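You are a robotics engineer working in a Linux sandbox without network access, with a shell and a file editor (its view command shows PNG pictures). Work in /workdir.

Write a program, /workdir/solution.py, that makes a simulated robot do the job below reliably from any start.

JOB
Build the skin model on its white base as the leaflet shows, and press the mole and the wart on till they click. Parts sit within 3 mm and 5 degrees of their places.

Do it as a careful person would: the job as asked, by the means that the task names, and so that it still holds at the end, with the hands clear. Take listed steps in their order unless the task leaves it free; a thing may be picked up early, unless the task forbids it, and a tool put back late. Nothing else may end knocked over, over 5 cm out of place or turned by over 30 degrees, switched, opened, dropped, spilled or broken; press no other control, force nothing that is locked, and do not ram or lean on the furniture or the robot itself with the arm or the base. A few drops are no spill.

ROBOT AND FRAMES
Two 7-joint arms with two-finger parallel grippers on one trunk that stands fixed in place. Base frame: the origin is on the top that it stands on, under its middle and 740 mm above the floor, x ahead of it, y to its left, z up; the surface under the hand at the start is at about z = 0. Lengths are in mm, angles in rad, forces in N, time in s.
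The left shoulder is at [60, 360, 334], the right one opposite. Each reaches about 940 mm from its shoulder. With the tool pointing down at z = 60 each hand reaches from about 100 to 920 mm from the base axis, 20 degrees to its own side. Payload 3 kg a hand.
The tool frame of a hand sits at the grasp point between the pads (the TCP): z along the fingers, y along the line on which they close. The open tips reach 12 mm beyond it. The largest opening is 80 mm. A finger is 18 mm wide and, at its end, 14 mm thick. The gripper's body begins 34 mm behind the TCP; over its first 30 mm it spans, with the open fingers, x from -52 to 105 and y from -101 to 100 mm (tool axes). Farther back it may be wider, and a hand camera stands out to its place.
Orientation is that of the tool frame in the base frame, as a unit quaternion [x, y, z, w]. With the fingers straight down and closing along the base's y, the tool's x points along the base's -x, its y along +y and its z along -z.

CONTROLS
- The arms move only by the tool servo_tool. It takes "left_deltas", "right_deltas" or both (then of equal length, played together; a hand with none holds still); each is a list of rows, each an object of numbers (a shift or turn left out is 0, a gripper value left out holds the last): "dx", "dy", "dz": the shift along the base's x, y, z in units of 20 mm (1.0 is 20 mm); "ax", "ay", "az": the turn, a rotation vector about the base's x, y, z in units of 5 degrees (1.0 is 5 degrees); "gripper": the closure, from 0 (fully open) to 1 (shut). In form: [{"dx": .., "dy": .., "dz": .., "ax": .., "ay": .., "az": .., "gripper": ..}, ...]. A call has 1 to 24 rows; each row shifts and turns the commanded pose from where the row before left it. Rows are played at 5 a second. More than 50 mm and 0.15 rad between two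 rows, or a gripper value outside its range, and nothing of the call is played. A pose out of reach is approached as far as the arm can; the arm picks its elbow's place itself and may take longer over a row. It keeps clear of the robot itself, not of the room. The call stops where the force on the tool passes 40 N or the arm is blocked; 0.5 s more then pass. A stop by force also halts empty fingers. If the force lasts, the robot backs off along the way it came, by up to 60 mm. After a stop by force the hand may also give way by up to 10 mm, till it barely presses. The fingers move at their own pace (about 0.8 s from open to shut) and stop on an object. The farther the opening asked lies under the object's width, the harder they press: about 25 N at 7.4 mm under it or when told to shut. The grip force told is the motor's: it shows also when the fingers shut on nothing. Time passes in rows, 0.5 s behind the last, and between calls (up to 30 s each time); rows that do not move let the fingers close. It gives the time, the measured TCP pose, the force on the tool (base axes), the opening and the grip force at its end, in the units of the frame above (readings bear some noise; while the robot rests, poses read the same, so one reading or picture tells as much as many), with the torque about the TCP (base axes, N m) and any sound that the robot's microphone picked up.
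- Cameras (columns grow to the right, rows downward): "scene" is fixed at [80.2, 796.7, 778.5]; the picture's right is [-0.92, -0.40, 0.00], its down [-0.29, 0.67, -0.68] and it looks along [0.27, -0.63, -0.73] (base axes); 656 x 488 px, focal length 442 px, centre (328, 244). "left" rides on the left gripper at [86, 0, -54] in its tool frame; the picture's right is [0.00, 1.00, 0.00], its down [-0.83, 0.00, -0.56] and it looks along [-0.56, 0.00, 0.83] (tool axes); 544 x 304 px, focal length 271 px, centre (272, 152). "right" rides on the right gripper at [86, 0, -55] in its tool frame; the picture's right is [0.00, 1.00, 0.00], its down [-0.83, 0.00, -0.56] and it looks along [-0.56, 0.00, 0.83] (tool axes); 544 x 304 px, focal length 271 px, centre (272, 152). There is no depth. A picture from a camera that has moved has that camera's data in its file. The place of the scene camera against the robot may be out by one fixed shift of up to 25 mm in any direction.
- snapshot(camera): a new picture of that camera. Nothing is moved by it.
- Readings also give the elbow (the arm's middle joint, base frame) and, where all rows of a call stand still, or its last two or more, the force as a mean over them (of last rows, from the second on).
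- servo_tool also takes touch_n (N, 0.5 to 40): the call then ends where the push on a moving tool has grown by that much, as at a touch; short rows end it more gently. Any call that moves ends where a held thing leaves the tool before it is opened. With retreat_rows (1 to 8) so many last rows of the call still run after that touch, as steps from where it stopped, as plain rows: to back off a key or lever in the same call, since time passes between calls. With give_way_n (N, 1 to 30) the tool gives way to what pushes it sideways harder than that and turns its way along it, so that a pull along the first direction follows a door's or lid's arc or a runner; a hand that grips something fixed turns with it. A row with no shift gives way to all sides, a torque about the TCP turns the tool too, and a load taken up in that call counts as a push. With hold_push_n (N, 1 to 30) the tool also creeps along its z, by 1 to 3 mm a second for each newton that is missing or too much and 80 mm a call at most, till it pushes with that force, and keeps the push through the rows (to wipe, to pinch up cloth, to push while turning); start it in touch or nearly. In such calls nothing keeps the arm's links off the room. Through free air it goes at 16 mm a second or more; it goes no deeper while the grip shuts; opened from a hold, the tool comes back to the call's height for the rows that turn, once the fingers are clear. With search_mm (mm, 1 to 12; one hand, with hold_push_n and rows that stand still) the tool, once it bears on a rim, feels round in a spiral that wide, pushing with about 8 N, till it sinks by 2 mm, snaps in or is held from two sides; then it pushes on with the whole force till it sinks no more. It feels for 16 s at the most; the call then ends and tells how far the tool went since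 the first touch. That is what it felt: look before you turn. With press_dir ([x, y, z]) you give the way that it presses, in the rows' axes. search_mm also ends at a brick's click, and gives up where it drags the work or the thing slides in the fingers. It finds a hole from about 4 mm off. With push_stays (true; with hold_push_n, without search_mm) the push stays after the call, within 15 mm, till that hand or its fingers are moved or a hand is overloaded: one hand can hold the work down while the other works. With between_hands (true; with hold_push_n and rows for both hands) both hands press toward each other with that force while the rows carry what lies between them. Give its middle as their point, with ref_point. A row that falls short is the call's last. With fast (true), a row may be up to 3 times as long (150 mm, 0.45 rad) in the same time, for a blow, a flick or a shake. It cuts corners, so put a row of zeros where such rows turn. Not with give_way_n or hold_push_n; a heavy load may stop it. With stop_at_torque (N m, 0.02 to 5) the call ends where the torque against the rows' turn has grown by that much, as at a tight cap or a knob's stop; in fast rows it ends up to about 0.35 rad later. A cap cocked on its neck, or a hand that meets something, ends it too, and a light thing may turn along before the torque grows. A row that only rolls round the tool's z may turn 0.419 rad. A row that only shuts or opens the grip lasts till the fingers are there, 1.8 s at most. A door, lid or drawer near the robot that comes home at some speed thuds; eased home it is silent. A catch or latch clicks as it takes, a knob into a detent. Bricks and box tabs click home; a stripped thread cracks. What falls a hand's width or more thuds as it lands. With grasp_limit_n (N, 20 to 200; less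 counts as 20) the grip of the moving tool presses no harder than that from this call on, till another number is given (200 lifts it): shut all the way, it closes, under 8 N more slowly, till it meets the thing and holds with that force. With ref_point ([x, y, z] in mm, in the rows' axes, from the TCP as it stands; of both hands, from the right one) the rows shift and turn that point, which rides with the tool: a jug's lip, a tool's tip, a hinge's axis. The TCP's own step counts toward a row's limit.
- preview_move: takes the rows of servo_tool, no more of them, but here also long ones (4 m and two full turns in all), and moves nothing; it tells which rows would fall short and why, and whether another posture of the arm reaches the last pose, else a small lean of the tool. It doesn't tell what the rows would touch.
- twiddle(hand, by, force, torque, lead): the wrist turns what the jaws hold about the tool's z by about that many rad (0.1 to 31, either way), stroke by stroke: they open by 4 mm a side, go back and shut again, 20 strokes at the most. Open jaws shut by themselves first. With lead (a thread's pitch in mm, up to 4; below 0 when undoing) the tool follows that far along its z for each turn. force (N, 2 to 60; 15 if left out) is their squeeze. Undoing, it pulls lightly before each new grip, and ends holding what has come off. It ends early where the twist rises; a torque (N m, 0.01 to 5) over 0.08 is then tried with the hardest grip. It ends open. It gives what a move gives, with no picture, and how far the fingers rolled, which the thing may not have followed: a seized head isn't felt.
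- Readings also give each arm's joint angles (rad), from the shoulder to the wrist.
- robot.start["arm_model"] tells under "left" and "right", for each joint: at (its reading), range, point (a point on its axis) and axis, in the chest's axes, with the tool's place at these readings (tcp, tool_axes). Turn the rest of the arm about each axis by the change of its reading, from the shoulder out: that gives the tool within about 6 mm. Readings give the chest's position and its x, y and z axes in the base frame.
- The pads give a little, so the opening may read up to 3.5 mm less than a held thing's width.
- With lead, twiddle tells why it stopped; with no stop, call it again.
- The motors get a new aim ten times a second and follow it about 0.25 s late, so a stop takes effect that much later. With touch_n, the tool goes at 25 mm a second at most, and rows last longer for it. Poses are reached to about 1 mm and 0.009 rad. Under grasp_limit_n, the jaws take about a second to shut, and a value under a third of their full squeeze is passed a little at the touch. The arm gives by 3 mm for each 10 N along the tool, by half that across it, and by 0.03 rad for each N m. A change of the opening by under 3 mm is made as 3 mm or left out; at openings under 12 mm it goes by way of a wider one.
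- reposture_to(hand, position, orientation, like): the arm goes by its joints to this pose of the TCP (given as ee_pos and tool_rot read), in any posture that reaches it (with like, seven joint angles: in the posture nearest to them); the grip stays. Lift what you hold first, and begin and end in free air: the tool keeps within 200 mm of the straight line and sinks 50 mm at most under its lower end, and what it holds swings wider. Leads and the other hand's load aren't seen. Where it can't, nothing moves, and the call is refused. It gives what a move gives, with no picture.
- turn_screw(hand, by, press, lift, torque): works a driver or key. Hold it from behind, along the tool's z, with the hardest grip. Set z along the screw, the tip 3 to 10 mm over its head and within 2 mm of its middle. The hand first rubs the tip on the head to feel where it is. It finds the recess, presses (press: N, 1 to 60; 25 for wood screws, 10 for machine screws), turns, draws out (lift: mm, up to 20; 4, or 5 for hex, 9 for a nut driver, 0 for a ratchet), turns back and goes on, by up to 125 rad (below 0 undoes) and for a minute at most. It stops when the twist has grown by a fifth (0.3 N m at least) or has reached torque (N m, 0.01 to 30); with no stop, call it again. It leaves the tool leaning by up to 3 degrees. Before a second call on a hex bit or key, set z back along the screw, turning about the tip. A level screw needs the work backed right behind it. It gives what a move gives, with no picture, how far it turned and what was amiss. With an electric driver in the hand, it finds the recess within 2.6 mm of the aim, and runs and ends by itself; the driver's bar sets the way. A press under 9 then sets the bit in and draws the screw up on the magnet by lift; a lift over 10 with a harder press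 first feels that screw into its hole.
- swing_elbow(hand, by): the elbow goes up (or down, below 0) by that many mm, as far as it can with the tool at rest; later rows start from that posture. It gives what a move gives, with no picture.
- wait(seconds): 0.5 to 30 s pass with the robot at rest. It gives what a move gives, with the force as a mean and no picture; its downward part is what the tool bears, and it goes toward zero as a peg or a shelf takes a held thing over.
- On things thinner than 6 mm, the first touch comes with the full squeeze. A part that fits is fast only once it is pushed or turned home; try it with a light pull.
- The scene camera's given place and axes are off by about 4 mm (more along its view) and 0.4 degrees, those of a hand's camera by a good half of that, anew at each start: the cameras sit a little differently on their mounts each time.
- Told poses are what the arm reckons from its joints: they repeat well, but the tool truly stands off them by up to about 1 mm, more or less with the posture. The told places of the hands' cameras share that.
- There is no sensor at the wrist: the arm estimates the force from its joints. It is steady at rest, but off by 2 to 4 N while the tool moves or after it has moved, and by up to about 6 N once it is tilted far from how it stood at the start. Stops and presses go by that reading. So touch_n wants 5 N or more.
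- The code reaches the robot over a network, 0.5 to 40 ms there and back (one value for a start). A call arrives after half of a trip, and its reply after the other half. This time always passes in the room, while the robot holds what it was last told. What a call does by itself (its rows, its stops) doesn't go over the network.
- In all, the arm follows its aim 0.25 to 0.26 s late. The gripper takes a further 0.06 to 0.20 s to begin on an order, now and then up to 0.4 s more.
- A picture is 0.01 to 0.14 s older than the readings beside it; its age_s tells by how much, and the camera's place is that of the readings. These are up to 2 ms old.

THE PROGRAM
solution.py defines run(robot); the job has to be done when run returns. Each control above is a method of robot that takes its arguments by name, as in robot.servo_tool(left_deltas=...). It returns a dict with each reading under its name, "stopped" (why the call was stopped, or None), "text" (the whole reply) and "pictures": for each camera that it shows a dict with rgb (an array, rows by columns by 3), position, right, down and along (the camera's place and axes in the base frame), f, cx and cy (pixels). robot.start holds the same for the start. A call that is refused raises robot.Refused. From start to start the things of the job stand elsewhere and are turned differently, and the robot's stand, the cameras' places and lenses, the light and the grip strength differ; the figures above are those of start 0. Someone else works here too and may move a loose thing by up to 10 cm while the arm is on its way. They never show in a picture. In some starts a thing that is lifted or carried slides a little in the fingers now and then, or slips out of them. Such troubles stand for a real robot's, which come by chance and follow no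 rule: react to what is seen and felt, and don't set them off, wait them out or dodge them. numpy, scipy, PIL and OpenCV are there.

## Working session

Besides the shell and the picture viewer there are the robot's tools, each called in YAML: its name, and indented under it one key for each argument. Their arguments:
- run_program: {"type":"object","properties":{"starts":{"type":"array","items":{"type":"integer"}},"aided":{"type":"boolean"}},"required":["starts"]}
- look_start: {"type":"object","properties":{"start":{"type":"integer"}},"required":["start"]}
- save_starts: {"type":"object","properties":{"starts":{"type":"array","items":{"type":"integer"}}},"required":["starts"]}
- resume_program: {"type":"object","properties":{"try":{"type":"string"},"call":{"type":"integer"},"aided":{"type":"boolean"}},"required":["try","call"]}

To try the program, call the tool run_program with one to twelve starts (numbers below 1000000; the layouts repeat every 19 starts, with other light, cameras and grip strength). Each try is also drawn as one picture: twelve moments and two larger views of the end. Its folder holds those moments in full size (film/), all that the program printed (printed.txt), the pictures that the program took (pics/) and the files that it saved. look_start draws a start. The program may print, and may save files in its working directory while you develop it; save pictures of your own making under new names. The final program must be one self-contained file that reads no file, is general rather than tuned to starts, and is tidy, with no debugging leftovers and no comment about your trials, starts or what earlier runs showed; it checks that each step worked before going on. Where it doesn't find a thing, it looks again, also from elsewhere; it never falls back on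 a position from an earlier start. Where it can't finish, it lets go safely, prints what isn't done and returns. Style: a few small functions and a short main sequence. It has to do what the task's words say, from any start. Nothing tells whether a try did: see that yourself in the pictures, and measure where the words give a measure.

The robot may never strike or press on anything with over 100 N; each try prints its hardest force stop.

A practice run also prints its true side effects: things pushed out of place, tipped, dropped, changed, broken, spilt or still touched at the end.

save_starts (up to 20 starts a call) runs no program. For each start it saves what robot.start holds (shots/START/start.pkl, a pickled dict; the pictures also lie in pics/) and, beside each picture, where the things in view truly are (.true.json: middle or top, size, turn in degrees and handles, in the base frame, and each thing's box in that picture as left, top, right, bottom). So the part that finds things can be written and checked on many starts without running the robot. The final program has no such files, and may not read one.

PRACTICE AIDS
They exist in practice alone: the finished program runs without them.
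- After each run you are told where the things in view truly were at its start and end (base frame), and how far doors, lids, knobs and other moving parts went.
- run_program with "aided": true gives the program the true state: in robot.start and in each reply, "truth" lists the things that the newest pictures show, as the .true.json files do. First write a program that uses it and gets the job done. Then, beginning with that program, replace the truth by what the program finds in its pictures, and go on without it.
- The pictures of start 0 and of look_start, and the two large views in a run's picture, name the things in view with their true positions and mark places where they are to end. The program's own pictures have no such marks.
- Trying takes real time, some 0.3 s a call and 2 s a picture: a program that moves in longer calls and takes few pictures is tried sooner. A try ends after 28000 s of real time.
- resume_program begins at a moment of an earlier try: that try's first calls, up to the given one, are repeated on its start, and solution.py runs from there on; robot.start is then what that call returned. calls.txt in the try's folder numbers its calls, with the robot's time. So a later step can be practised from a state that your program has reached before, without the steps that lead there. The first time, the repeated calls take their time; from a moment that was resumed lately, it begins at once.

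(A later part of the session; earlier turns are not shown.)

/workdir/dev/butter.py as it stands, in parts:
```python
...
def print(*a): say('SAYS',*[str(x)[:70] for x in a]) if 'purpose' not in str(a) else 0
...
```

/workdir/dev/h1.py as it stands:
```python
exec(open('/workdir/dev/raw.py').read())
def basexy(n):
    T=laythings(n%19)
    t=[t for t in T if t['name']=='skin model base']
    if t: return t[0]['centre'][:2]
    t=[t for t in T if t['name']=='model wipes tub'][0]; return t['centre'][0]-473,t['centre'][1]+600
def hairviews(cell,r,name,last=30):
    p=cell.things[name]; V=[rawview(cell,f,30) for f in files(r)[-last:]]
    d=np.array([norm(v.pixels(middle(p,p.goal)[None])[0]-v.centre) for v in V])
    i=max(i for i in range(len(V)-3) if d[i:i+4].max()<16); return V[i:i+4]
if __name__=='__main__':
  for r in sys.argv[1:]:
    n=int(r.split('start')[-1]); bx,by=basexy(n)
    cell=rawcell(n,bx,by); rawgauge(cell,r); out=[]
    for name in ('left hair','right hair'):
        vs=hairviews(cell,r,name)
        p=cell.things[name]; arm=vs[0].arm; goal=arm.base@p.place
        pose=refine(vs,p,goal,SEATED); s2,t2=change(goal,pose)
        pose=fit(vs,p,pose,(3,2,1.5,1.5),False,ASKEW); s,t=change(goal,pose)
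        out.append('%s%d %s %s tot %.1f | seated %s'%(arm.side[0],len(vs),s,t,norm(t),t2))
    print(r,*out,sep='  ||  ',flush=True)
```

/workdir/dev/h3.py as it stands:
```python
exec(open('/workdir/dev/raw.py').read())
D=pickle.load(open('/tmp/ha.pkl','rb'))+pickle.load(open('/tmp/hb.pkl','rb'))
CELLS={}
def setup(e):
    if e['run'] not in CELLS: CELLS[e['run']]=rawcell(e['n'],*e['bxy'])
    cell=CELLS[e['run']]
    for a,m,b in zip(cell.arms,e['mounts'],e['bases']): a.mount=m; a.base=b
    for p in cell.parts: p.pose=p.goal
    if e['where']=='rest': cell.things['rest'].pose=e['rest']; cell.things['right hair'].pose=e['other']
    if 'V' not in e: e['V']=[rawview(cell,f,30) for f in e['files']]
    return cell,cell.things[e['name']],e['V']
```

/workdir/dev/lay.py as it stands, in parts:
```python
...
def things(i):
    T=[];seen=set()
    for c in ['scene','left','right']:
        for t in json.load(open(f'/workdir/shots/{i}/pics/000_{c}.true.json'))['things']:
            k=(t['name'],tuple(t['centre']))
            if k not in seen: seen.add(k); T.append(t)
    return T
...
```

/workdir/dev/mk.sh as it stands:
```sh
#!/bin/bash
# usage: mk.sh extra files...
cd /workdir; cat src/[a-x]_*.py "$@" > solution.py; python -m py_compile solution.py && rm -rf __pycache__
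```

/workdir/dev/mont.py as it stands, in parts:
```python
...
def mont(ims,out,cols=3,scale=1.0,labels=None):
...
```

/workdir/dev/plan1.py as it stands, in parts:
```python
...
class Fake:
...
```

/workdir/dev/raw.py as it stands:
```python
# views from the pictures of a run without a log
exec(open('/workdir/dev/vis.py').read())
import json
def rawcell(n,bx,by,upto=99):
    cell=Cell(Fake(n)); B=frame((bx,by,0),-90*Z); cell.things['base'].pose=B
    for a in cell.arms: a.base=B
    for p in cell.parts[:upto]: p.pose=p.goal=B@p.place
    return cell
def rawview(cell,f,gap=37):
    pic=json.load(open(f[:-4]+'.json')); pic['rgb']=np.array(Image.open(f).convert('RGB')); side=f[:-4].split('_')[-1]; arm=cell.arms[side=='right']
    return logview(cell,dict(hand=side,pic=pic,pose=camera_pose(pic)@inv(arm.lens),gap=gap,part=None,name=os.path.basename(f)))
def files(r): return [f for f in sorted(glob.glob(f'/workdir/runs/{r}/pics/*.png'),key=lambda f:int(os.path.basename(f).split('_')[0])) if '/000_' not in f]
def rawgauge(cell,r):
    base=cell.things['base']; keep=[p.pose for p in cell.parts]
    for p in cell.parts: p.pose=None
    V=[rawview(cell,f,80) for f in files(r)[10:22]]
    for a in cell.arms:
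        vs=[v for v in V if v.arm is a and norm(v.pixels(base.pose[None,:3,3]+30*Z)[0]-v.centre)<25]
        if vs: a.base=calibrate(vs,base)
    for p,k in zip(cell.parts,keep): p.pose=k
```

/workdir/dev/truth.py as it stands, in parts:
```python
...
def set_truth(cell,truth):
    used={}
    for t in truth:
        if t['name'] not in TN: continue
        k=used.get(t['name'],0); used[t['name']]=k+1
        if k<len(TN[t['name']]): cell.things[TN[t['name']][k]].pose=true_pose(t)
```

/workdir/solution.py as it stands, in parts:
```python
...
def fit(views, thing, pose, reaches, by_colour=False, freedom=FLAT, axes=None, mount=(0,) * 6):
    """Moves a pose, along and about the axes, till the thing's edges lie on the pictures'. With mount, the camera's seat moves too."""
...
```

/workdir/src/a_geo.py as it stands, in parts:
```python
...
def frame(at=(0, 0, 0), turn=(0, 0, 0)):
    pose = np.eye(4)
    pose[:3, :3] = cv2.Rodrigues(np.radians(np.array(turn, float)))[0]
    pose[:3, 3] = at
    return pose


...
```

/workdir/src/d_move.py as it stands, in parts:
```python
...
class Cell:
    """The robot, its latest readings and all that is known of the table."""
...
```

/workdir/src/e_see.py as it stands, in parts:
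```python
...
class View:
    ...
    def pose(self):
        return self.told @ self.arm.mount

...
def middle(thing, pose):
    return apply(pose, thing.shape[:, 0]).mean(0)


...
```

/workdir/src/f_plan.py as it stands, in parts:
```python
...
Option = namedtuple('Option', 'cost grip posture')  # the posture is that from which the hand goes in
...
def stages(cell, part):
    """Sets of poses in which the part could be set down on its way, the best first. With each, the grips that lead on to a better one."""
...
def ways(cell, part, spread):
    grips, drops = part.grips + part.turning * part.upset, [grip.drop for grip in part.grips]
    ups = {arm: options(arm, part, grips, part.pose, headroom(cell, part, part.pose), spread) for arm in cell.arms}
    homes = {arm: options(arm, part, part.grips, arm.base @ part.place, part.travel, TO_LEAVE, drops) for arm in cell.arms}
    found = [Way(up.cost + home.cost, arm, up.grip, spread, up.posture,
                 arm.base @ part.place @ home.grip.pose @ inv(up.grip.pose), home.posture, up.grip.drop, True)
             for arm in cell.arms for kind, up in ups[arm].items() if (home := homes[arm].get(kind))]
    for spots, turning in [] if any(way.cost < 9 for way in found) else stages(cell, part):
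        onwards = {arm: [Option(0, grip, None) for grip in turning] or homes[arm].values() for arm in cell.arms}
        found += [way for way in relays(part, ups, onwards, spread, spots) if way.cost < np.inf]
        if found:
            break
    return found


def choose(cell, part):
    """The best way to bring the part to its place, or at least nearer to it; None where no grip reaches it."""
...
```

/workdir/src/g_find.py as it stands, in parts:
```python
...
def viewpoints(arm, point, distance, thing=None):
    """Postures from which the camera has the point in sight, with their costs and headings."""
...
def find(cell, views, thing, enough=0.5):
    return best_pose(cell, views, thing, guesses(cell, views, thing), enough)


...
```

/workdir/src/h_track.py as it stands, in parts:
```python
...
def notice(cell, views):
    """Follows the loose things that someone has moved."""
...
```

View /tmp/h.png

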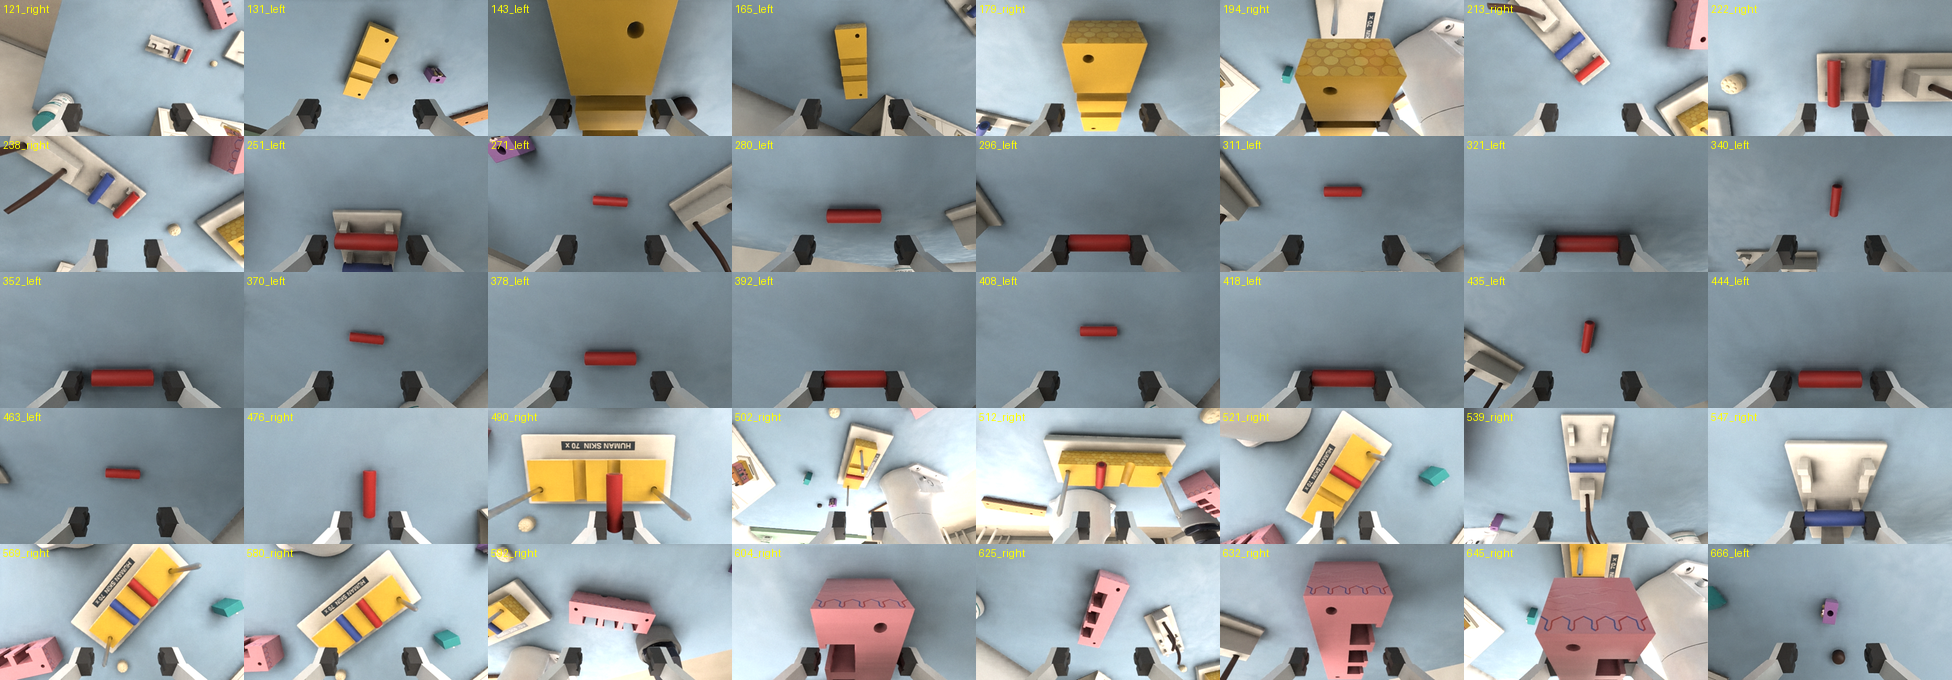

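```bash
cd /workdir && cat > dev/r1.py <<'E'
exec(open('/workdir/dev/h1.py').read().split('if __name__')[0])
r='038_start73'; n=73; bx,by=basexy(n); print(bx,by)
cell=rawcell(n,bx,by,1); rawgauge(cell,r); keep=cell.things['fat'].pose
set_truth(cell,laythings(n%19)); cell.things['fat'].pose=keep
F={int(os.path.basename(f).split('_')[0]):f for f in files(r)}
print([k for k in F if 215<k<480])
rest=cell.things['rest']; print('rest0',rest.pose[:3,3])
V=[rawview(cell,F[k],68) for k in F if 232<k<250]; notice(cell,V); print('rest',rest.pose[:3,3])
a=cell.things['artery']
for p in cell.parts:
    if p.seats: p.pose=find(cell,V,p); print(p.name,None if p.pose is None else p.pose[:3,3])
a0=a.pose
for lo,hi in ((265,279),(305,315),(335,345),(365,375),(400,410),(430,440),(458,468)):
    V=[rawview(cell,F[k],58) for k in F if lo<k<hi]; a.upset=True; P=find(cell,V,a); print(lo,len(V),P[:3,3],P[:3,1])
a.upset=False; a.pose=a0
tl=lambda T:np.degrees(np.arccos(np.clip(-T[2,2],-1,1)))*np.sign(T[2,0])
for i in range(6):
    w=choose(cell,a); print(w.arm.side,'%.1f'%w.cost,w.grip.pose[:3,3],w.grip.width,'tilt %d>%d'%(tl(a.pose@w.grip.pose),tl(w.target@w.grip.pose)),w.final,w.target[:3,3],'axis',w.target[:3,1],'up',w.target[2,:3])
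    if w.final: break
    a.pose=w.target
E
python3 dev/r1.py
```

```text
226.0 300.0
[220, 222, 228, 236, 238, 245, 247, 251, 253, 260, 271, 273, 278, 280, 286, 288, 296, 305, 307, 311, 313, 319, 321, 326, 338, 340, 343, 345, 352, 354, 359, 370, 373, 376, 378, 384, 386, 392, 402, 404, 408, 410, 416, 418, 423, 432, 435, 438, 440, 444, 446, 451, 463, 465, 474, 476]
rest0 [335.  -1.   0.]
rest [335.  -1.   0.]
artery [331.53  66.8   18.89]
vein [334.91  21.46  19.22]
left hair [339.48 -28.17   7.64]
right hair [342.8  -73.71   8.  ]
265 3 [ 249.54 -149.33    6.96] [-0.69 -0.72  0.  ]
305 3 [500.78 -49.41   6.96] [-1. -0.  0.]
335 3 [ 500.95 -106.74    6.96] [-1.  0.  0.]
365 2 [ 550.88 -102.59    6.96] [-1. -0.  0.]
400 3 [550.59 -96.52   6.96] [-1. -0.  0.]
430 3 [ 500.72 -100.65    5.42] [0.71 0.7  0.  ]
458 2 [550.64 -50.77   6.96] [-1. -0.  0.]
right 9.4 [ 0. 10.  9.] 14 tilt 45>45 True [233.36 320.04  47.96] axis [ 1.  0. -0.] up [-0. -0.  1.]
```

```bash
cd /workdir && cat > dev/r2.py <<'E'
exec(open('/workdir/dev/h1.py').read().split('if __name__')[0])
tl=lambda T:np.degrees(np.arccos(np.clip(-T[2,2],-1,1)))*np.sign(T[2,0])
n=73; bx,by=basexy(n); cell=rawcell(n,bx,by,1); keep=cell.things['fat'].pose
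set_truth(cell,laythings(n%19)); cell.things['fat'].pose=keep
for arm in cell.arms: cell.now[arm.side+'_joint angles']=arm.parked
a=cell.things['artery']
for at,yaw in (((250,-150,7),135),((500,-50,7),90),((550,-100,7),90)):
  a.pose=frame(at,yaw*Z); out=[]
  for i in range(5):
    w=choose(cell,a); out.append('%s %.1f %s'%(w.arm.side[0],w.cost,'final' if w.final else w.target[:2,3]))
    if w.final: break
    a.pose=w.target
  print(out)
E
python3 dev/r2.py; python3 - <<'E'
def sub(f,a,b):
    s=open(f).read(); assert s.count(a)==1,(f,a,s.count(a)); open(f,'w').write(s.replace(a,b))
sub('/workdir/src/f_plan.py','''    for spots, turning in [] if any(way.cost < 9 for way in found) else stages(cell, part):
        onwards = {arm: [Option(0, grip, None) for grip in turning] or homes[arm].values() for arm in cell.arms}
''','''    retaken = {arm: [home._replace(cost=home.cost + home.grip.cost / 2 + 0.5) for home in homes[arm].values()] for arm in cell.arms}
    for spots, turning in [] if any(way.cost < 9 for way in found) else stages(cell, part):
        onwards = {arm: [Option(0, grip, None) for grip in turning] or retaken[arm] for arm in cell.arms}
''')
E
echo after; python3 dev/r2.py; cat dev/plan4.py | head -30
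```

```text
['r 9.8 final']
['r 9.8 final']
['r 9.8 final']
after
['r 9.8 final']
['r 9.8 final']
['r 9.8 final']
# offline: recover from every stance at random places
exec(open('/workdir/dev/vis.py').read())
names=sys.argv[2].split(','); rng=np.random.default_rng(int(sys.argv[3]) if len(sys.argv)>3 else 0)
for n in map(int,sys.argv[1].split(',')):
    cell=Cell(Fake(n)); set_truth(cell,LAY[n]); base=cell.things['base'].pose
    for a in cell.arms: a.base=base; cell.now[a.side+'_joint angles']=a.parked
    for p in cell.parts:
        if p.pose is not None and any(k in p.name for k in names):
          home=p.pose[:3,3]
          for si,st in enumerate(p.stances):
            if st[2,2]>.5: continue
            while 1:
                c=home+(base[:3,3]-home)*rng.uniform(0,1)+rng.normal(0,60,3); P=frame(c*(1,1,0),rng.uniform(0,360)*Z)@frame(-middle(p,st)*(1,1,0))@st
                H=np.pad(p.hull,((0,0),(0,1))); H=placed(P[None],H); H[...,2]+=.5
                if cell.room(H,{p:None})>0.01 and min(gaps_between(H,a.stand) for a in cell.arms)>0: break
            p.pose=P; p.upset=True; s=f'{n} {p.name} st{si} {c[:2].round()}'; t0=time.time()
            for k in range(5):
                w=choose(cell,p)
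                if w is None: s+=' NONE'; break
                tl=lambda T:np.degrees(np.arccos(np.clip(-T[2,2],-1,1)))*np.sign(T[2,0])
                s+=' | %s%s %.1f %d>%d'%(w.arm.side[0],'!'*(w.spread<10),w.cost,tl(p.pose@w.grip.pose),tl(w.target@w.grip.pose))
                if w.final: break
                s+=' up%s z%d'%(w.target[2,:3].round().astype(int),w.target[2,3]); p.pose=w.target
            print(s,'%.0fs'%(time.time()-t0),flush=True)
        p.pose=base@p.place
```

```bash
cd /workdir && cat > dev/r2.py <<'E'
exec(open('/workdir/dev/h1.py').read().split('if __name__')[0])
if sys.argv[1]=='old': exec(open('/workdir/old/src10/f_plan.py').read())
n=73; bx,by=basexy(n); cell=rawcell(n,bx,by,1); keep=cell.things['fat'].pose
set_truth(cell,laythings(n%19)); cell.things['fat'].pose=keep
for arm in cell.arms: cell.now[arm.side+'_joint angles']=arm.parked
a=cell.things['artery']; L=cell.arms[0]
for at,yaw in (((250,-150,7),135),((500,-50,7),90),((550,-100,7),90)):
  a.pose=frame(at,yaw*Z)
  for i in range(5):
    q,c,_=viewpoints(L,a.pose[:3,3],180,a); cell.now['left_joint angles']=q[c.argmin()]
    W=sorted(ways(cell,a,18),key=lambda w:w.cost); w=W[0]
    print(i,a.pose[:2,3],['%s %.1f %s'%(w.arm.side[0],w.cost,'final' if w.final else w.target[:2,3]) for w in W[:4]])
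    if w.final: break
    a.pose=w.target
E
python3 dev/r2.py old > /tmp/a.txt & python3 dev/r2.py new > /tmp/b.txt; wait; cat /tmp/a.txt; echo new; cat /tmp/b.txt
```

```text
0 [ 250. -150.] ['l 9.7 [ 450. -150.]', 'r 9.8 final', 'l 12.5 final', 'r 12.6 [ 550. -100.]']
1 [ 450. -150.] ['l 9.5 [500. -50.]', 'r 9.8 final', 'r 10.2 [500.  -0.]', 'r 10.4 final']
2 [500. -50.] ['l 9.5 [500.  -0.]', 'r 9.8 final', 'r 10.2 [ 550. -100.]', 'r 10.4 final']
3 [500.  -0.] ['l 9.5 [500.  -0.]', 'r 9.7 final', 'r 10.2 [500.  -0.]', 'r 10.5 final']
4 [500.  -0.] ['l 9.5 [500.  -0.]', 'r 9.7 final', 'r 10.2 [500.  -0.]', 'r 10.5 final']
0 [500. -50.] ['l 9.5 [500. -50.]', 'r 9.8 final', 'r 10.1 [ 550. -150.]', 'r 10.4 final']
1 [500. -50.] ['l 9.5 [500.  -0.]', 'r 9.8 final', 'r 10.2 [ 550. -100.]', 'r 10.4 final']
2 [500.  -0.] ['l 9.5 [500.  -0.]', 'r 9.7 final', 'r 10.2 [ 550. -100.]', 'r 10.5 final']
3 [500.  -0.] ['l 9.5 [450.  -0.]', 'r 9.7 final', 'r 10.2 [ 550. -100.]', 'r 10.5 final']
4 [450.  -0.] ['l 9.4 [450.  -0.]', 'r 9.7 final', 'r 10.2 [550. -50.]', 'r 10.3 final']
0 [ 550. -100.] ['l 9.5 [ 550. -100.]', 'r 9.8 final', 'r 10.1 [ 550. -100.]', 'r 10.8 final']
1 [ 550. -100.] ['l 9.5 [ 500. -100.]', 'r 9.8 final', 'r 10.2 [ 550. -100.]', 'r 10.4 final']
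2 [ 500. -100.] ['l 9.5 [ 450. -100.]', 'r 9.8 final', 'r 10.2 [ 550. -150.]', 'r 10.4 final']
3 [ 450. -100.] ['l 9.5 [ 450. -100.]', 'r 9.8 final', 'r 10.2 [500.  -0.]', 'r 10.3 final']
4 [ 450. -100.] ['l 9.5 [500. -50.]', 'r 9.8 final', 'r 10.2 [ 550. -100.]', 'r 10.3 final']
new
0 [ 250. -150.] ['r 9.8 final', 'l 12.5 final', 'l 12.9 [ 450. -150.]', 'r 15.7 [ 550. -100.]']
0 [500. -50.] ['r 9.8 final', 'r 10.4 final', 'r 10.5 final', 'r 10.7 final']
0 [ 550. -100.] ['r 9.8 final', 'r 10.8 final', 'l 11.3 final', 'l 11.6 final']
```

```bash
cd /workdir && cat > dev/r3.py <<'E'
exec(open('/workdir/dev/h1.py').read().split('if __name__')[0])
if sys.argv[1]=='old': exec(open('/workdir/old/src10/f_plan.py').read())
tl=lambda T:np.degrees(np.arccos(np.clip(-T[2,2],-1,1)))*np.sign(T[2,0])
for n in range(19):
    cell=Cell(Fake(n)); set_truth(cell,LAY[n]); base=cell.things['base'].pose
    for a in cell.arms: a.base=base
    for p in cell.parts:
        s=''; cell.random=np.random.default_rng(1)
        for k in range(4 if p.pose is not None else 0):
            for a in cell.arms: cell.now[a.side+'_joint angles']=a.parked
            vp={a:viewpoints(a,middle(p,p.pose),200,p) for a in cell.arms}; a=min(vp,key=lambda a:np.minimum(np.sort(vp[a][1])[:6],20).sum())
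            cell.now[a.side+'_joint angles']=vp[a][0][vp[a][1].argmin()]
            w=choose(cell,p)
            if w is None: s+=' NONE'; break
            s+=' | %s%s %.0f %s w%d %d>%d'%(w.arm.side[0],'!'*(w.spread<10),w.cost,w.grip.pose[:3,3].round().astype(int),w.grip.width,tl(p.pose@w.grip.pose),tl(w.target@w.grip.pose))
            if w.final: break
            p.pose=w.target
        print(n,p.name,s,flush=True); p.pose=base@p.place
E
export OMP_NUM_THREADS=1 OPENBLAS_NUM_THREADS=1; python3 dev/r3.py old > /tmp/a.txt 2>&1 & python3 dev/r3.py new > /tmp/b.txt 2>&1; wait
python3 - <<'E'
A=open('/tmp/a.txt').read().splitlines(); B=open('/tmp/b.txt').read().splitlines(); print(len(A),len(B))
for a,b in zip(A,B):
    if a.count('|')!=b.count('|') or 'NONE' in b or b.count('|')>2: print('old',a); print('new',b)
print('relays',sum(a.count('|')>1 for a in A),sum(a.count('|')>1 for a in B))
E
```

```text
Still running in the background as job /tmp/bash_jobs.1000/c3d7896a4e53 (pid 6100).
```

```bash
cat /tmp/bash_jobs.1000/c3d7896a4e53/stdout; grep -E ' (1[3-9]|2[0-9]) \[' /tmp/b.txt
```

```text
228 228
old 9 artery  | r 9 [-2 10  9] w14 26>24 | l 3 [ 0  0 10] w50 12>0
new 9 artery  | r 9 [ 0 19  9] w14 35>35
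relays 14 13
14 dermis  | r 13 [62  0 34] w50 45>45 | l 4 [20  0 34] w50 0>0
```

```bash
cd /workdir && cat > /tmp/v.py <<'E'
exec(open('/workdir/dev/raw.py').read())
F=files('039_start87'); print(len(F))
S=F[26:170:3]
mont([Image.open(f).convert('RGB').point(lambda v:min(255,int(v*1.4))) for f in S],'/tmp/h.png',8,0.45,[os.path.basename(f)[:-4] for f in S])
E
python3 /tmp/v.py
```

```text
204
```

View /tmp/h.png

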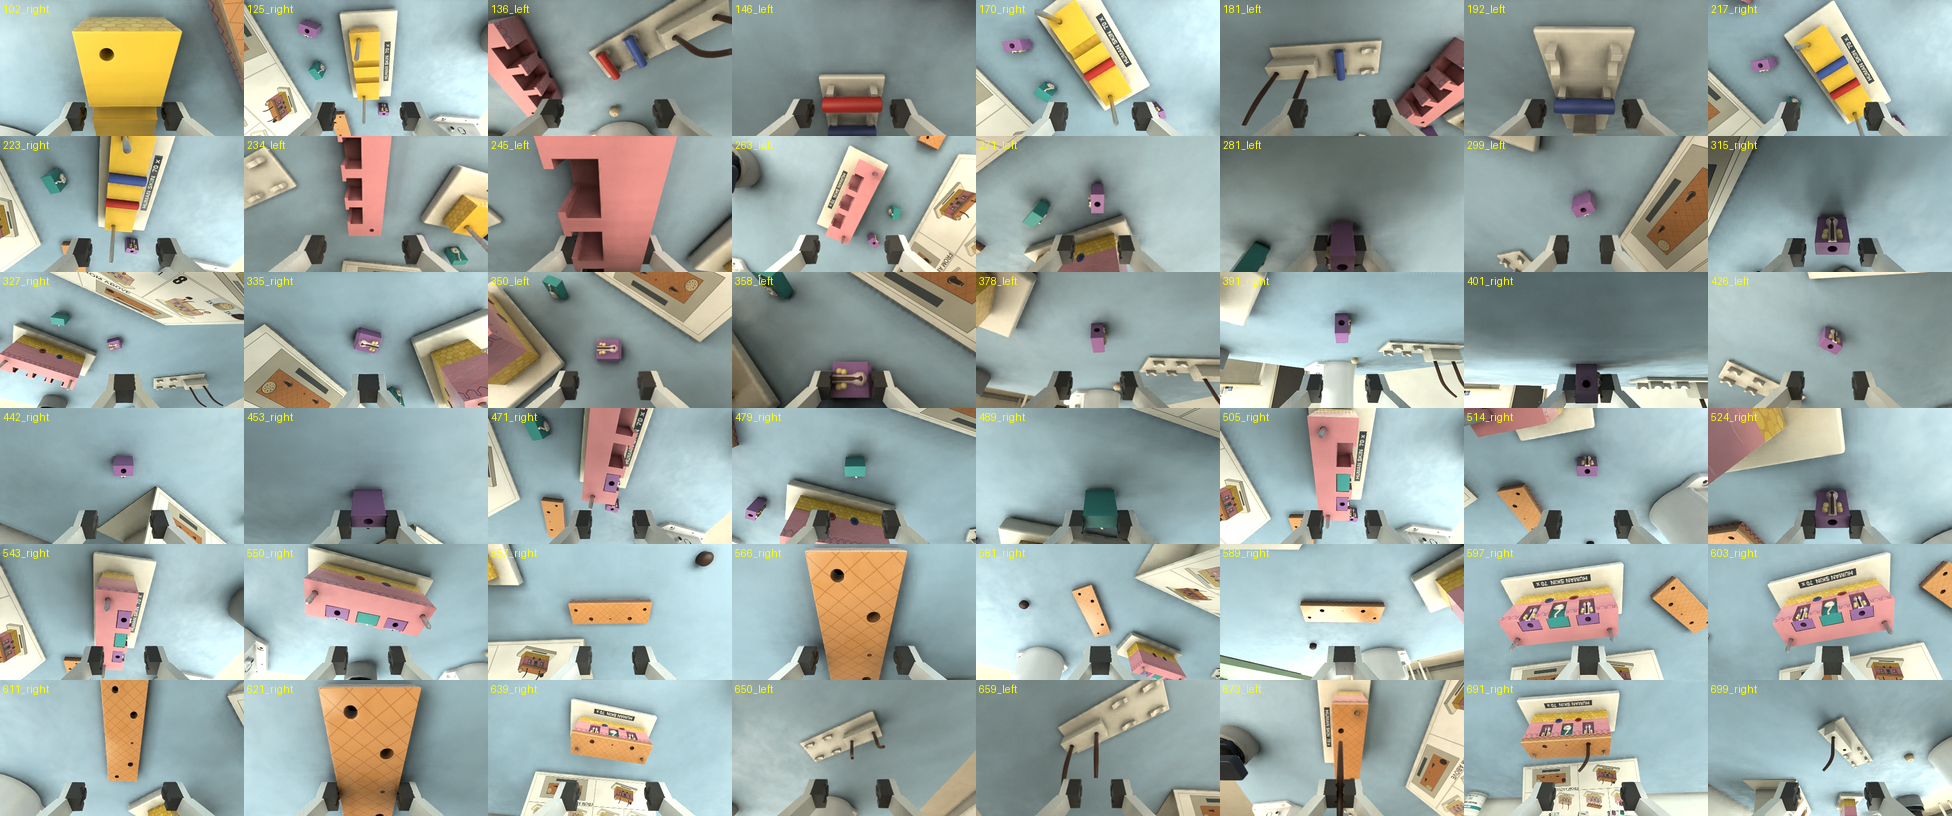

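```bash
cd /workdir && bash dev/mk.sh && diff solution.py old/solution_v10.py | grep -c '^<' && cp solution.py old/solution_v11.py && cp -r src old/src11 && python3 -m pyflakes solution.py 2>&1 | head -3; grep -nE 'DBG|truth|open\(' solution.py; python3 - <<'E'
import sys; sys.argv=['x']
exec(open('/workdir/dev/h4.py').read().split("if len(sys.argv)>1")[0])
e=D[0]; cell,p,V=setup(e)
far=frame((2000,2000,0))
print(fit(V,p,far,(3,2),freedom=(3,3,2,4,4,20),wobble=.4)[:3,3], fit(V[:1],p,e['pose'],(3,2),freedom=(3,3,2,4,4,20),wobble=.4)[:3,3])
E
```

```text
20
python3.13: No module named pyflakes
[2000. 2000.    0.] [272.34 190.37  64.94]
```

run_program:
  starts: [88,89,90,91,92,93,94,95,96,97]

```text
start 88: the program ran to its end; ended at 1274 s after 787 calls; force stops 0; side effects: none; picture: runs/040_start88/film.png
truly, at the start (base frame, mm): fat layer middle [476.0, 131.0, 15.0], turned -90.0 degrees; dermis layer middle [184.0, -117.0, 22.0], turned -101.0 degrees; outer skin layer middle [354.0, 535.0, 7.0], turned -99.0 degrees; hair follicle middle [467.0, -131.0, 17.0], turned -87.0 degrees; hair follicle middle [368.0, 235.0, 17.0], turned 155.0 degrees; sweat gland middle [453.0, 256.0, 17.0], turned 93.0 degrees; model artery middle [365.0, -28.0, 20.0], turned -107.0 degrees; model vein middle [352.0, -71.0, 20.0], turned -107.0 degrees; model hair middle [342.0, -123.0, 56.0], turned -47.0 degrees; model hair middle [329.0, -165.0, 56.0], turned -47.0 degrees; model mole middle [509.0, 499.0, 8.0], turned 114.0 degrees; model wart middle [259.0, -296.0, 8.0], turned -144.0 degrees; model wipes tub middle [749.0, -450.0, 70.0], turned -102.0 degrees; leaflet middle [669.0, 52.0, 133.0], turned -105.0 degrees; skin model base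 middle [276.0, 150.0, 58.0], turned -90.0 degrees; model parts rest middle [346.0, -91.0, 16.0], turned -107.0 degrees
truly, at the end (base frame, mm): fat layer middle [284.0, 150.0, 33.0], turned -90.0 degrees; dermis layer middle [285.0, 150.0, 70.0], turned -90.0 degrees; outer skin layer middle [284.0, 150.0, 99.0], turned -90.0 degrees; hair follicle middle [271.0, 111.0, 75.0], turned -90.0 degrees; hair follicle middle [271.0, 190.0, 75.0], turned -89.0 degrees; sweat gland middle [271.0, 150.0, 75.0], turned -91.0 degrees; model vein middle [285.0, 130.0, 48.0], turned 90.0 degrees; model hair middle [273.0, 103.0, 114.0], turned -91.0 degrees; model hair middle [272.0, 182.0, 114.0], turned -90.0 degrees; model mole middle [294.0, 218.0, 115.0], turned 100.0 degrees; model wart middle [294.0, 82.0, 115.0], turned -170.0 degrees
Once more, as the left follicle does not go in.
Once more, as the right arm stopped: stopped (right hand): the held thing left the tool; the commanded pose is now the measured one.
Once more, as the right arm stopped: stopped (right hand): the held thing left the tool; the commanded pose is now the measured one.

start 89: the program ran to its end; ended at 1346 s after 772 calls; force stops 0; side effects: none; picture: runs/040_start89/film.png
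truly, at the start (base frame, mm): fat layer middle [226.0, 235.0, 15.0], turned -18.0 degrees; outer skin layer middle [292.0, 496.0, 7.0], turned -149.0 degrees; hair follicle middle [284.0, -208.0, 17.0], turned 110.0 degrees; hair follicle middle [278.0, 344.0, 17.0], turned -53.0 degrees; sweat gland middle [480.0, 3.0, 17.0], turned 142.0 degrees; model artery middle [387.0, -320.0, 20.0], turned -104.0 degrees; model vein middle [377.0, -364.0, 20.0], turned -104.0 degrees; model hair middle [370.0, -417.0, 56.0], turned -44.0 degrees; model hair middle [359.0, -460.0, 56.0], turned -44.0 degrees; model mole middle [375.0, 16.0, 8.0], turned -18.0 degrees; model wart middle [401.0, -267.0, 8.0], turned 7.0 degrees; leaflet middle [660.0, -35.0, 133.0], turned -86.0 degrees; model parts rest middle [372.0, -385.0, 16.0], turned -104.0 degrees; skin model base middle [276.0, -50.0, 58.0], turned -90.0 degrees; model wipes tub middle [749.0, -650.0, 70.0], turned -102.0 degrees
truly, at the end (base frame, mm): fat layer middle [284.0, -50.0, 33.0], turned -90.0 degrees; dermis layer middle [284.0, -50.0, 70.0], turned -90.0 degrees; outer skin layer middle [284.0, -50.0, 99.0], turned -90.0 degrees; hair follicle middle [271.0, -11.0, 75.0], turned -90.0 degrees; hair follicle middle [271.0, -91.0, 75.0], turned -90.0 degrees; sweat gland middle [270.0, -50.0, 75.0], turned -90.0 degrees; model artery middle [284.0, -30.0, 48.0], turned -90.0 degrees; model vein middle [284.0, -70.0, 48.0], turned 90.0 degrees; model hair middle [272.0, -98.0, 114.0], turned -90.0 degrees; model hair middle [273.0, -18.0, 114.0], turned -91.0 degrees; model mole middle [294.0, 18.0, 115.0], turned -94.0 degrees; model wart middle [294.0, -118.0, 115.0], turned -17.0 degrees
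Once more, as the right arm stopped: stopped in row 5 (right hand): the held thing left the tool; the commanded pose is now the measured one.
Once more, as the left arm stopped: stopped (left hand): the held thing left the tool; the commanded pose is now the measured one.

start 90: the program ran to its end; ended at 1324 s after 747 calls; force stops 0; side effects: none; picture: runs/040_start90/film.png
truly, at the start (base frame, mm): fat layer middle [169.0, 197.0, 15.0], turned 60.0 degrees; dermis layer middle [232.0, -340.0, 22.0], turned -76.0 degrees; outer skin layer middle [420.0, 283.0, 7.0], turned 92.0 degrees; hair follicle middle [406.0, -212.0, 17.0], turned -99.0 degrees; hair follicle middle [529.0, 366.0, 17.0], turned -156.0 degrees; sweat gland middle [500.0, -115.0, 17.0], turned 117.0 degrees; model artery middle [509.0, -212.0, 20.0], turned -56.0 degrees; model vein middle [535.0, -249.0, 20.0], turned -56.0 degrees; model hair middle [570.0, -290.0, 56.0], turned 5.0 degrees; model hair middle [595.0, -326.0, 56.0], turned 5.0 degrees; model mole middle [499.0, 209.0, 8.0], turned -145.0 degrees; model wart middle [328.0, -502.0, 8.0], turned -112.0 degrees; leaflet middle [659.0, 76.0, 133.0], turned -93.0 degrees; model parts rest middle [547.0, -267.0, 16.0], turned -56.0 degrees; skin model base middle [276.0, -50.0, 58.0], turned -90.0 degrees
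truly, at the end (base frame, mm): fat layer middle [284.0, -50.0, 33.0], turned -90.0 degrees; dermis layer middle [284.0, -50.0, 70.0], turned -90.0 degrees; outer skin layer middle [284.0, -49.0, 99.0], turned -90.0 degrees; hair follicle middle [270.0, -9.0, 75.0], turned -89.0 degrees; hair follicle middle [270.0, -89.0, 75.0], turned -90.0 degrees; sweat gland middle [270.0, -50.0, 75.0], turned -90.0 degrees; model artery middle [285.0, -30.0, 48.0], turned -90.0 degrees; model vein middle [284.0, -70.0, 48.0], turned 90.0 degrees; model hair middle [272.0, -17.0, 114.0], turned -91.0 degrees; model hair middle [272.0, -97.0, 114.0], turned -90.0 degrees; model mole middle [294.0, 18.0, 115.0], turned 140.0 degrees; model wart middle [294.0, -118.0, 115.0], turned -81.0 degrees
Once more, as the left arm stopped: stopped (left hand): the held thing left the tool; the commanded pose is now the measured one.
Once more, as the left arm stopped: stopped in row 1 (left hand): the held thing left the tool; the commanded pose is now the measured one.

start 91: the program ran to its end; ended at 1155 s after 662 calls; force stops 0; side effects: none; picture: runs/040_start91/film.png
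truly, at the start (base frame, mm): dermis layer middle [231.0, 37.0, 22.0], turned -24.0 degrees; outer skin layer middle [444.0, 213.0, 7.0], turned 1.0 degrees; hair follicle middle [378.0, 90.0, 17.0], turned 14.0 degrees; hair follicle middle [482.0, 428.0, 17.0], turned -48.0 degrees; sweat gland middle [365.0, 434.0, 17.0], turned 154.0 degrees; model artery middle [421.0, -10.0, 20.0], turned -56.0 degrees; model vein middle [446.0, -47.0, 20.0], turned -56.0 degrees; model hair middle [481.0, -87.0, 56.0], turned 4.0 degrees; model hair middle [506.0, -124.0, 56.0], turned 4.0 degrees; model mole middle [344.0, 618.0, 8.0], turned -5.0 degrees; model wart middle [315.0, -112.0, 8.0], turned -46.0 degrees; model parts rest middle [458.0, -65.0, 16.0], turned -56.0 degrees; leaflet middle [683.0, 290.0, 133.0], turned -84.0 degrees; skin model base middle [276.0, 250.0, 58.0], turned -90.0 degrees; model wipes tub middle [749.0, -350.0, 70.0], turned -102.0 degrees
truly, at the end (base frame, mm): fat layer middle [283.0, 251.0, 33.0], turned -90.0 degrees; dermis layer middle [284.0, 250.0, 70.0], turned -90.0 degrees; outer skin layer middle [284.0, 250.0, 99.0], turned -90.0 degrees; hair follicle middle [271.0, 210.0, 75.0], turned -90.0 degrees; hair follicle middle [271.0, 290.0, 75.0], turned -90.0 degrees; sweat gland middle [271.0, 250.0, 75.0], turned -90.0 degrees; model vein middle [284.0, 230.0, 48.0], turned 90.0 degrees; model hair middle [272.0, 283.0, 114.0], turned -90.0 degrees; model hair middle [273.0, 203.0, 114.0], turned -89.0 degrees; model mole middle [294.0, 318.0, 115.0], turned -50.0 degrees; model wart middle [294.0, 182.0, 115.0], turned -91.0 degrees
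Once more, as the right arm stopped: stopped in row 5 (right hand): the held thing left the tool; the commanded pose is now the measured one.

start 92: the program ran to its end; ended at 1673 s after 1005 calls; force stops 0; side effects: none; picture: runs/040_start92/film.png
truly, at the start (base frame, mm): fat layer middle [400.0, 607.0, 15.0], turned 105.0 degrees; dermis layer middle [142.0, 62.0, 22.0], turned -125.0 degrees; hair follicle middle [123.0, -181.0, 17.0], turned -114.0 degrees; hair follicle middle [273.0, 538.0, 17.0], turned 32.0 degrees; sweat gland middle [371.0, 400.0, 17.0], turned 74.0 degrees; model artery middle [330.0, 65.0, 20.0], turned -86.0 degrees; model vein middle [333.0, 20.0, 20.0], turned -86.0 degrees; model hair middle [344.0, -33.0, 56.0], turned -25.0 degrees; model hair middle [347.0, -76.0, 56.0], turned -25.0 degrees; model mole middle [326.0, 604.0, 8.0], turned -22.0 degrees; model wart middle [315.0, 181.0, 8.0], turned -154.0 degrees; model parts rest middle [335.0, -1.0, 16.0], turned -86.0 degrees; leaflet middle [621.0, 297.0, 133.0], turned -79.0 degrees; model wipes tub middle [699.0, -300.0, 70.0], turned -102.0 degrees; skin model base middle [226.0, 300.0, 58.0], turned -90.0 degrees
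truly, at the end (base frame, mm): fat layer middle [234.0, 301.0, 33.0], turned -90.0 degrees; dermis layer middle [234.0, 300.0, 70.0], turned -90.0 degrees; outer skin layer middle [234.0, 300.0, 99.0], turned -90.0 degrees; model hair middle [222.0, 252.0, 114.0], turned -89.0 degrees; model hair middle [221.0, 332.0, 114.0], turned -90.0 degrees; model mole middle [244.0, 368.0, 115.0], turned -67.0 degrees; model wart middle [244.0, 232.0, 115.0], turned -169.0 degrees
Once more, as the left hair does not go in.

start 93: the program ran to its end; ended at 1151 s after 697 calls; force stops 0; side effects: none; picture: runs/040_start93/film.png
truly, at the start (base frame, mm): fat layer middle [136.0, 681.0, 15.0], turned 49.0 degrees; dermis layer middle [262.0, 13.0, 22.0], turned -107.0 degrees; outer skin layer middle [343.0, 462.0, 7.0], turned -156.0 degrees; hair follicle middle [413.0, 185.0, 17.0], turned 140.0 degrees; hair follicle middle [469.0, 442.0, 17.0], turned -92.0 degrees; sweat gland middle [272.0, 607.0, 17.0], turned 72.0 degrees; model artery middle [387.0, -55.0, 20.0], turned -83.0 degrees; model vein middle [393.0, -99.0, 20.0], turned -83.0 degrees; model hair middle [405.0, -151.0, 56.0], turned -23.0 degrees; model hair middle [411.0, -195.0, 56.0], turned -23.0 degrees; model mole middle [572.0, 587.0, 8.0], turned -100.0 degrees; model wart middle [503.0, -66.0, 8.0], turned 68.0 degrees; leaflet middle [650.0, 246.0, 133.0], turned -87.0 degrees; model parts rest middle [395.0, -120.0, 16.0], turned -83.0 degrees
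truly, at the end (base frame, mm): fat layer middle [284.0, 250.0, 33.0], turned -90.0 degrees; dermis layer middle [284.0, 250.0, 70.0], turned -90.0 degrees; outer skin layer middle [284.0, 250.0, 99.0], turned -90.0 degrees; hair follicle middle [270.0, 289.0, 75.0], turned -90.0 degrees; hair follicle middle [270.0, 209.0, 75.0], turned -90.0 degrees; model artery middle [284.0, 270.0, 48.0], turned 90.0 degrees; model vein middle [285.0, 230.0, 48.0], turned -90.0 degrees; model hair middle [273.0, 202.0, 114.0], turned -90.0 degrees; model hair middle [271.0, 282.0, 114.0], turned -89.0 degrees; model mole middle [294.0, 318.0, 115.0], turned -130.0 degrees; model wart middle [294.0, 182.0, 115.0], turned 129.0 degrees

start 94: the program ran to its end; ended at 1210 s after 612 calls; force stops 0; side effects: none; picture: runs/040_start94/film.png
truly, at the start (base frame, mm): fat layer middle [190.0, 593.0, 15.0], turned -103.0 degrees; dermis layer middle [316.0, 36.0, 22.0], turned 99.0 degrees; outer skin layer middle [432.0, 342.0, 7.0], turned 20.0 degrees; hair follicle middle [300.0, -240.0, 17.0], turned 105.0 degrees; hair follicle middle [337.0, 641.0, 17.0], turned -87.0 degrees; sweat gland middle [378.0, 202.0, 17.0], turned -164.0 degrees; model artery middle [427.0, -46.0, 20.0], turned -86.0 degrees; model vein middle [430.0, -91.0, 20.0], turned -86.0 degrees; model hair middle [440.0, -144.0, 56.0], turned -26.0 degrees; model hair middle [443.0, -188.0, 56.0], turned -26.0 degrees; model mole middle [471.0, 630.0, 8.0], turned -47.0 degrees; model wart middle [507.0, 87.0, 8.0], turned 168.0 degrees; model parts rest middle [431.0, -112.0, 16.0], turned -86.0 degrees; leaflet middle [664.0, 236.0, 133.0], turned -93.0 degrees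; model wipes tub middle [749.0, -350.0, 70.0], turned -102.0 degrees
truly, at the end (base frame, mm): fat layer middle [284.0, 250.0, 33.0], turned -90.0 degrees; dermis layer middle [285.0, 250.0, 70.0], turned -90.0 degrees; outer skin layer middle [284.0, 251.0, 99.0], turned -90.0 degrees; model hair middle [273.0, 283.0, 114.0], turned -89.0 degrees; model hair middle [443.0, -188.0, 56.0], turned -26.0 degrees; model mole middle [471.0, 630.0, 8.0], turned -47.0 degrees; model wart middle [507.0, 87.0, 8.0], turned 168.0 degrees; model parts rest middle [431.0, -112.0, 16.0], turned -86.0 degrees; model wipes tub middle [749.0, -350.0, 70.0], turned -102.0 degrees
Stopped, as the right hair is not to be found. Not done: right hair, mole, wart.

start 95: the program ran to its end; ended at 1035 s after 652 calls; force stops 0; side effects: none; picture: runs/040_start95/film.png
truly, at the start (base frame, mm): fat layer middle [452.0, 272.0, 15.0], turned -88.0 degrees; dermis layer middle [335.0, 79.0, 22.0], turned -83.0 degrees; outer skin layer middle [403.0, 538.0, 7.0], turned 26.0 degrees; hair follicle middle [353.0, 240.0, 17.0], turned -67.0 degrees; hair follicle middle [262.0, 577.0, 17.0], turned 67.0 degrees; sweat gland middle [188.0, 438.0, 17.0], turned -129.0 degrees; model artery middle [357.0, -105.0, 20.0], turned -83.0 degrees; model vein middle [363.0, -150.0, 20.0], turned -83.0 degrees; model hair middle [376.0, -202.0, 56.0], turned -22.0 degrees; model hair middle [382.0, -245.0, 56.0], turned -22.0 degrees; model mole middle [141.0, 501.0, 8.0], turned 83.0 degrees; model wart middle [457.0, 77.0, 8.0], turned 141.0 degrees; leaflet middle [640.0, 123.0, 133.0], turned -88.0 degrees; model wipes tub middle [699.0, -400.0, 70.0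], turned -102.0 degrees; model parts rest middle [366.0, -171.0, 16.0], turned -83.0 degrees; skin model base middle [226.0, 200.0, 58.0], turned -90.0 degrees
truly, at the end (base frame, mm): fat layer middle [234.0, 200.0, 33.0], turned -90.0 degrees; dermis layer middle [234.0, 200.0, 70.0], turned -90.0 degrees; outer skin layer middle [234.0, 200.0, 99.0], turned -90.0 degrees; model hair middle [223.0, 232.0, 114.0], turned -89.0 degrees; model mole middle [244.0, 268.0, 115.0], turned 23.0 degrees; model wart middle [244.0, 132.0, 115.0], turned 81.0 degrees

start 96: the program ran to its end; ended at 1004 s after 610 calls; force stops 0; side effects: none; picture: runs/040_start96/film.png
truly, at the start (base frame, mm): fat layer middle [263.0, 362.0, 15.0], turned -165.0 degrees; dermis layer middle [342.0, -380.0, 22.0], turned 94.0 degrees; outer skin layer middle [482.0, 394.0, 7.0], turned 174.0 degrees; hair follicle middle [283.0, -116.0, 17.0], turned 56.0 degrees; hair follicle middle [236.0, 467.0, 17.0], turned -13.0 degrees; sweat gland middle [417.0, 97.0, 17.0], turned -82.0 degrees; model artery middle [449.0, -211.0, 20.0], turned -102.0 degrees; model vein middle [440.0, -255.0, 20.0], turned -102.0 degrees; model hair middle [436.0, -308.0, 56.0], turned -42.0 degrees; model hair middle [427.0, -351.0, 56.0], turned -42.0 degrees; model mole middle [457.0, 469.0, 8.0], turned 97.0 degrees; model wart middle [513.0, -229.0, 8.0], turned -160.0 degrees; leaflet middle [576.0, 57.0, 133.0], turned -96.0 degrees; model parts rest middle [436.0, -275.0, 16.0], turned -102.0 degrees; model wipes tub middle [749.0, -550.0, 70.0], turned -102.0 degrees; skin model base middle [276.0, 50.0, 58.0], turned -90.0 degrees
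truly, at the end (base frame, mm): fat layer middle [284.0, 50.0, 33.0], turned -89.0 degrees; dermis layer middle [284.0, 50.0, 70.0], turned -90.0 degrees; outer skin layer middle [284.0, 50.0, 99.0], turned -90.0 degrees; hair follicle middle [270.0, 90.0, 75.0], turned -90.0 degrees; hair follicle middle [271.0, 9.0, 75.0], turned -90.0 degrees; sweat gland middle [271.0, 49.0, 75.0], turned -90.0 degrees; model hair middle [272.0, 83.0, 114.0], turned -89.0 degrees; model hair middle [272.0, 2.0, 114.0], turned -90.0 degrees; model mole middle [294.0, 118.0, 115.0], turned -9.0 degrees; model wart middle [294.0, -18.0, 115.0], turned 140.0 degrees

start 97: the program ran to its end; ended at 954 s after 581 calls; force stops 0; side effects: none; picture: runs/040_start97/film.png
truly, at the start (base frame, mm): fat layer middle [302.0, 316.0, 15.0], turned -116.0 degrees; dermis layer middle [367.0, -5.0, 22.0], turned 122.0 degrees; outer skin layer middle [407.0, 184.0, 7.0], turned -88.0 degrees; hair follicle middle [329.0, 188.0, 17.0], turned -28.0 degrees; hair follicle middle [328.0, 429.0, 17.0], turned 174.0 degrees; sweat gland middle [380.0, 501.0, 17.0], turned -176.0 degrees; model artery middle [471.0, -175.0, 20.0], turned -104.0 degrees; model vein middle [460.0, -219.0, 20.0], turned -104.0 degrees; model hair middle [454.0, -272.0, 56.0], turned -44.0 degrees; model hair middle [443.0, -315.0, 56.0], turned -44.0 degrees; model mole middle [279.0, 506.0, 8.0], turned 143.0 degrees; model wart middle [311.0, -199.0, 8.0], turned -122.0 degrees; leaflet middle [585.0, 111.0, 133.0], turned -94.0 degrees; model parts rest middle [455.0, -239.0, 16.0], turned -104.0 degrees; model wipes tub middle [699.0, -500.0, 70.0], turned -102.0 degrees
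truly, at the end (base frame, mm): fat layer middle [234.0, 101.0, 33.0], turned -89.0 degrees; dermis layer middle [234.0, 100.0, 70.0], turned -90.0 degrees; outer skin layer middle [234.0, 101.0, 99.0], turned -90.0 degrees; hair follicle middle [220.0, 141.0, 75.0], turned -89.0 degrees; hair follicle middle [221.0, 61.0, 75.0], turned -89.0 degrees; sweat gland middle [220.0, 100.0, 75.0], turned -89.0 degrees; model artery middle [234.0, 121.0, 48.0], turned -90.0 degrees; model vein middle [233.0, 81.0, 48.0], turned -90.0 degrees; model hair middle [222.0, 53.0, 114.0], turned -91.0 degrees; model hair middle [222.0, 133.0, 114.0], turned -90.0 degrees; model mole middle [243.0, 169.0, 115.0], turned 113.0 degrees; model wart middle [244.0, 33.0, 115.0], turned -180.0 degrees
```

```bash
cd /workdir && cat > /tmp/v.py <<'E'
exec(open('/workdir/dev/raw.py').read())
F=files('040_start94'); print(len(F)); print(' '.join(os.path.basename(f)[:-4].replace('_left','l').replace('_right','r') for f in F[-56:]))
S=F[-52:-20]+files('040_start95')[-8:]
mont([Image.open(f).convert('RGB').point(lambda v:min(255,int(v*1.4))) for f in S],'/tmp/h.png',8,0.45,[os.path.basename(f)[:-4] for f in S])
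E
python3 /tmp/v.py
```

```text
166
479r 482r 484r 489r 491r 497r 507r 509r 512r 516r 521l 523l 526l 528l 530l 532l 535l 538l 541l 543l 546l 554r 557r 560r 567l 569l 572l 574l 581l 584l 586l 589l 591l 597r 599r 601r 604r 606r 612l 614l 616l 619l 626l 628l 630l 633l 635l 641r 643r 645r 648r 650r 656l 658l 661l 664l
```

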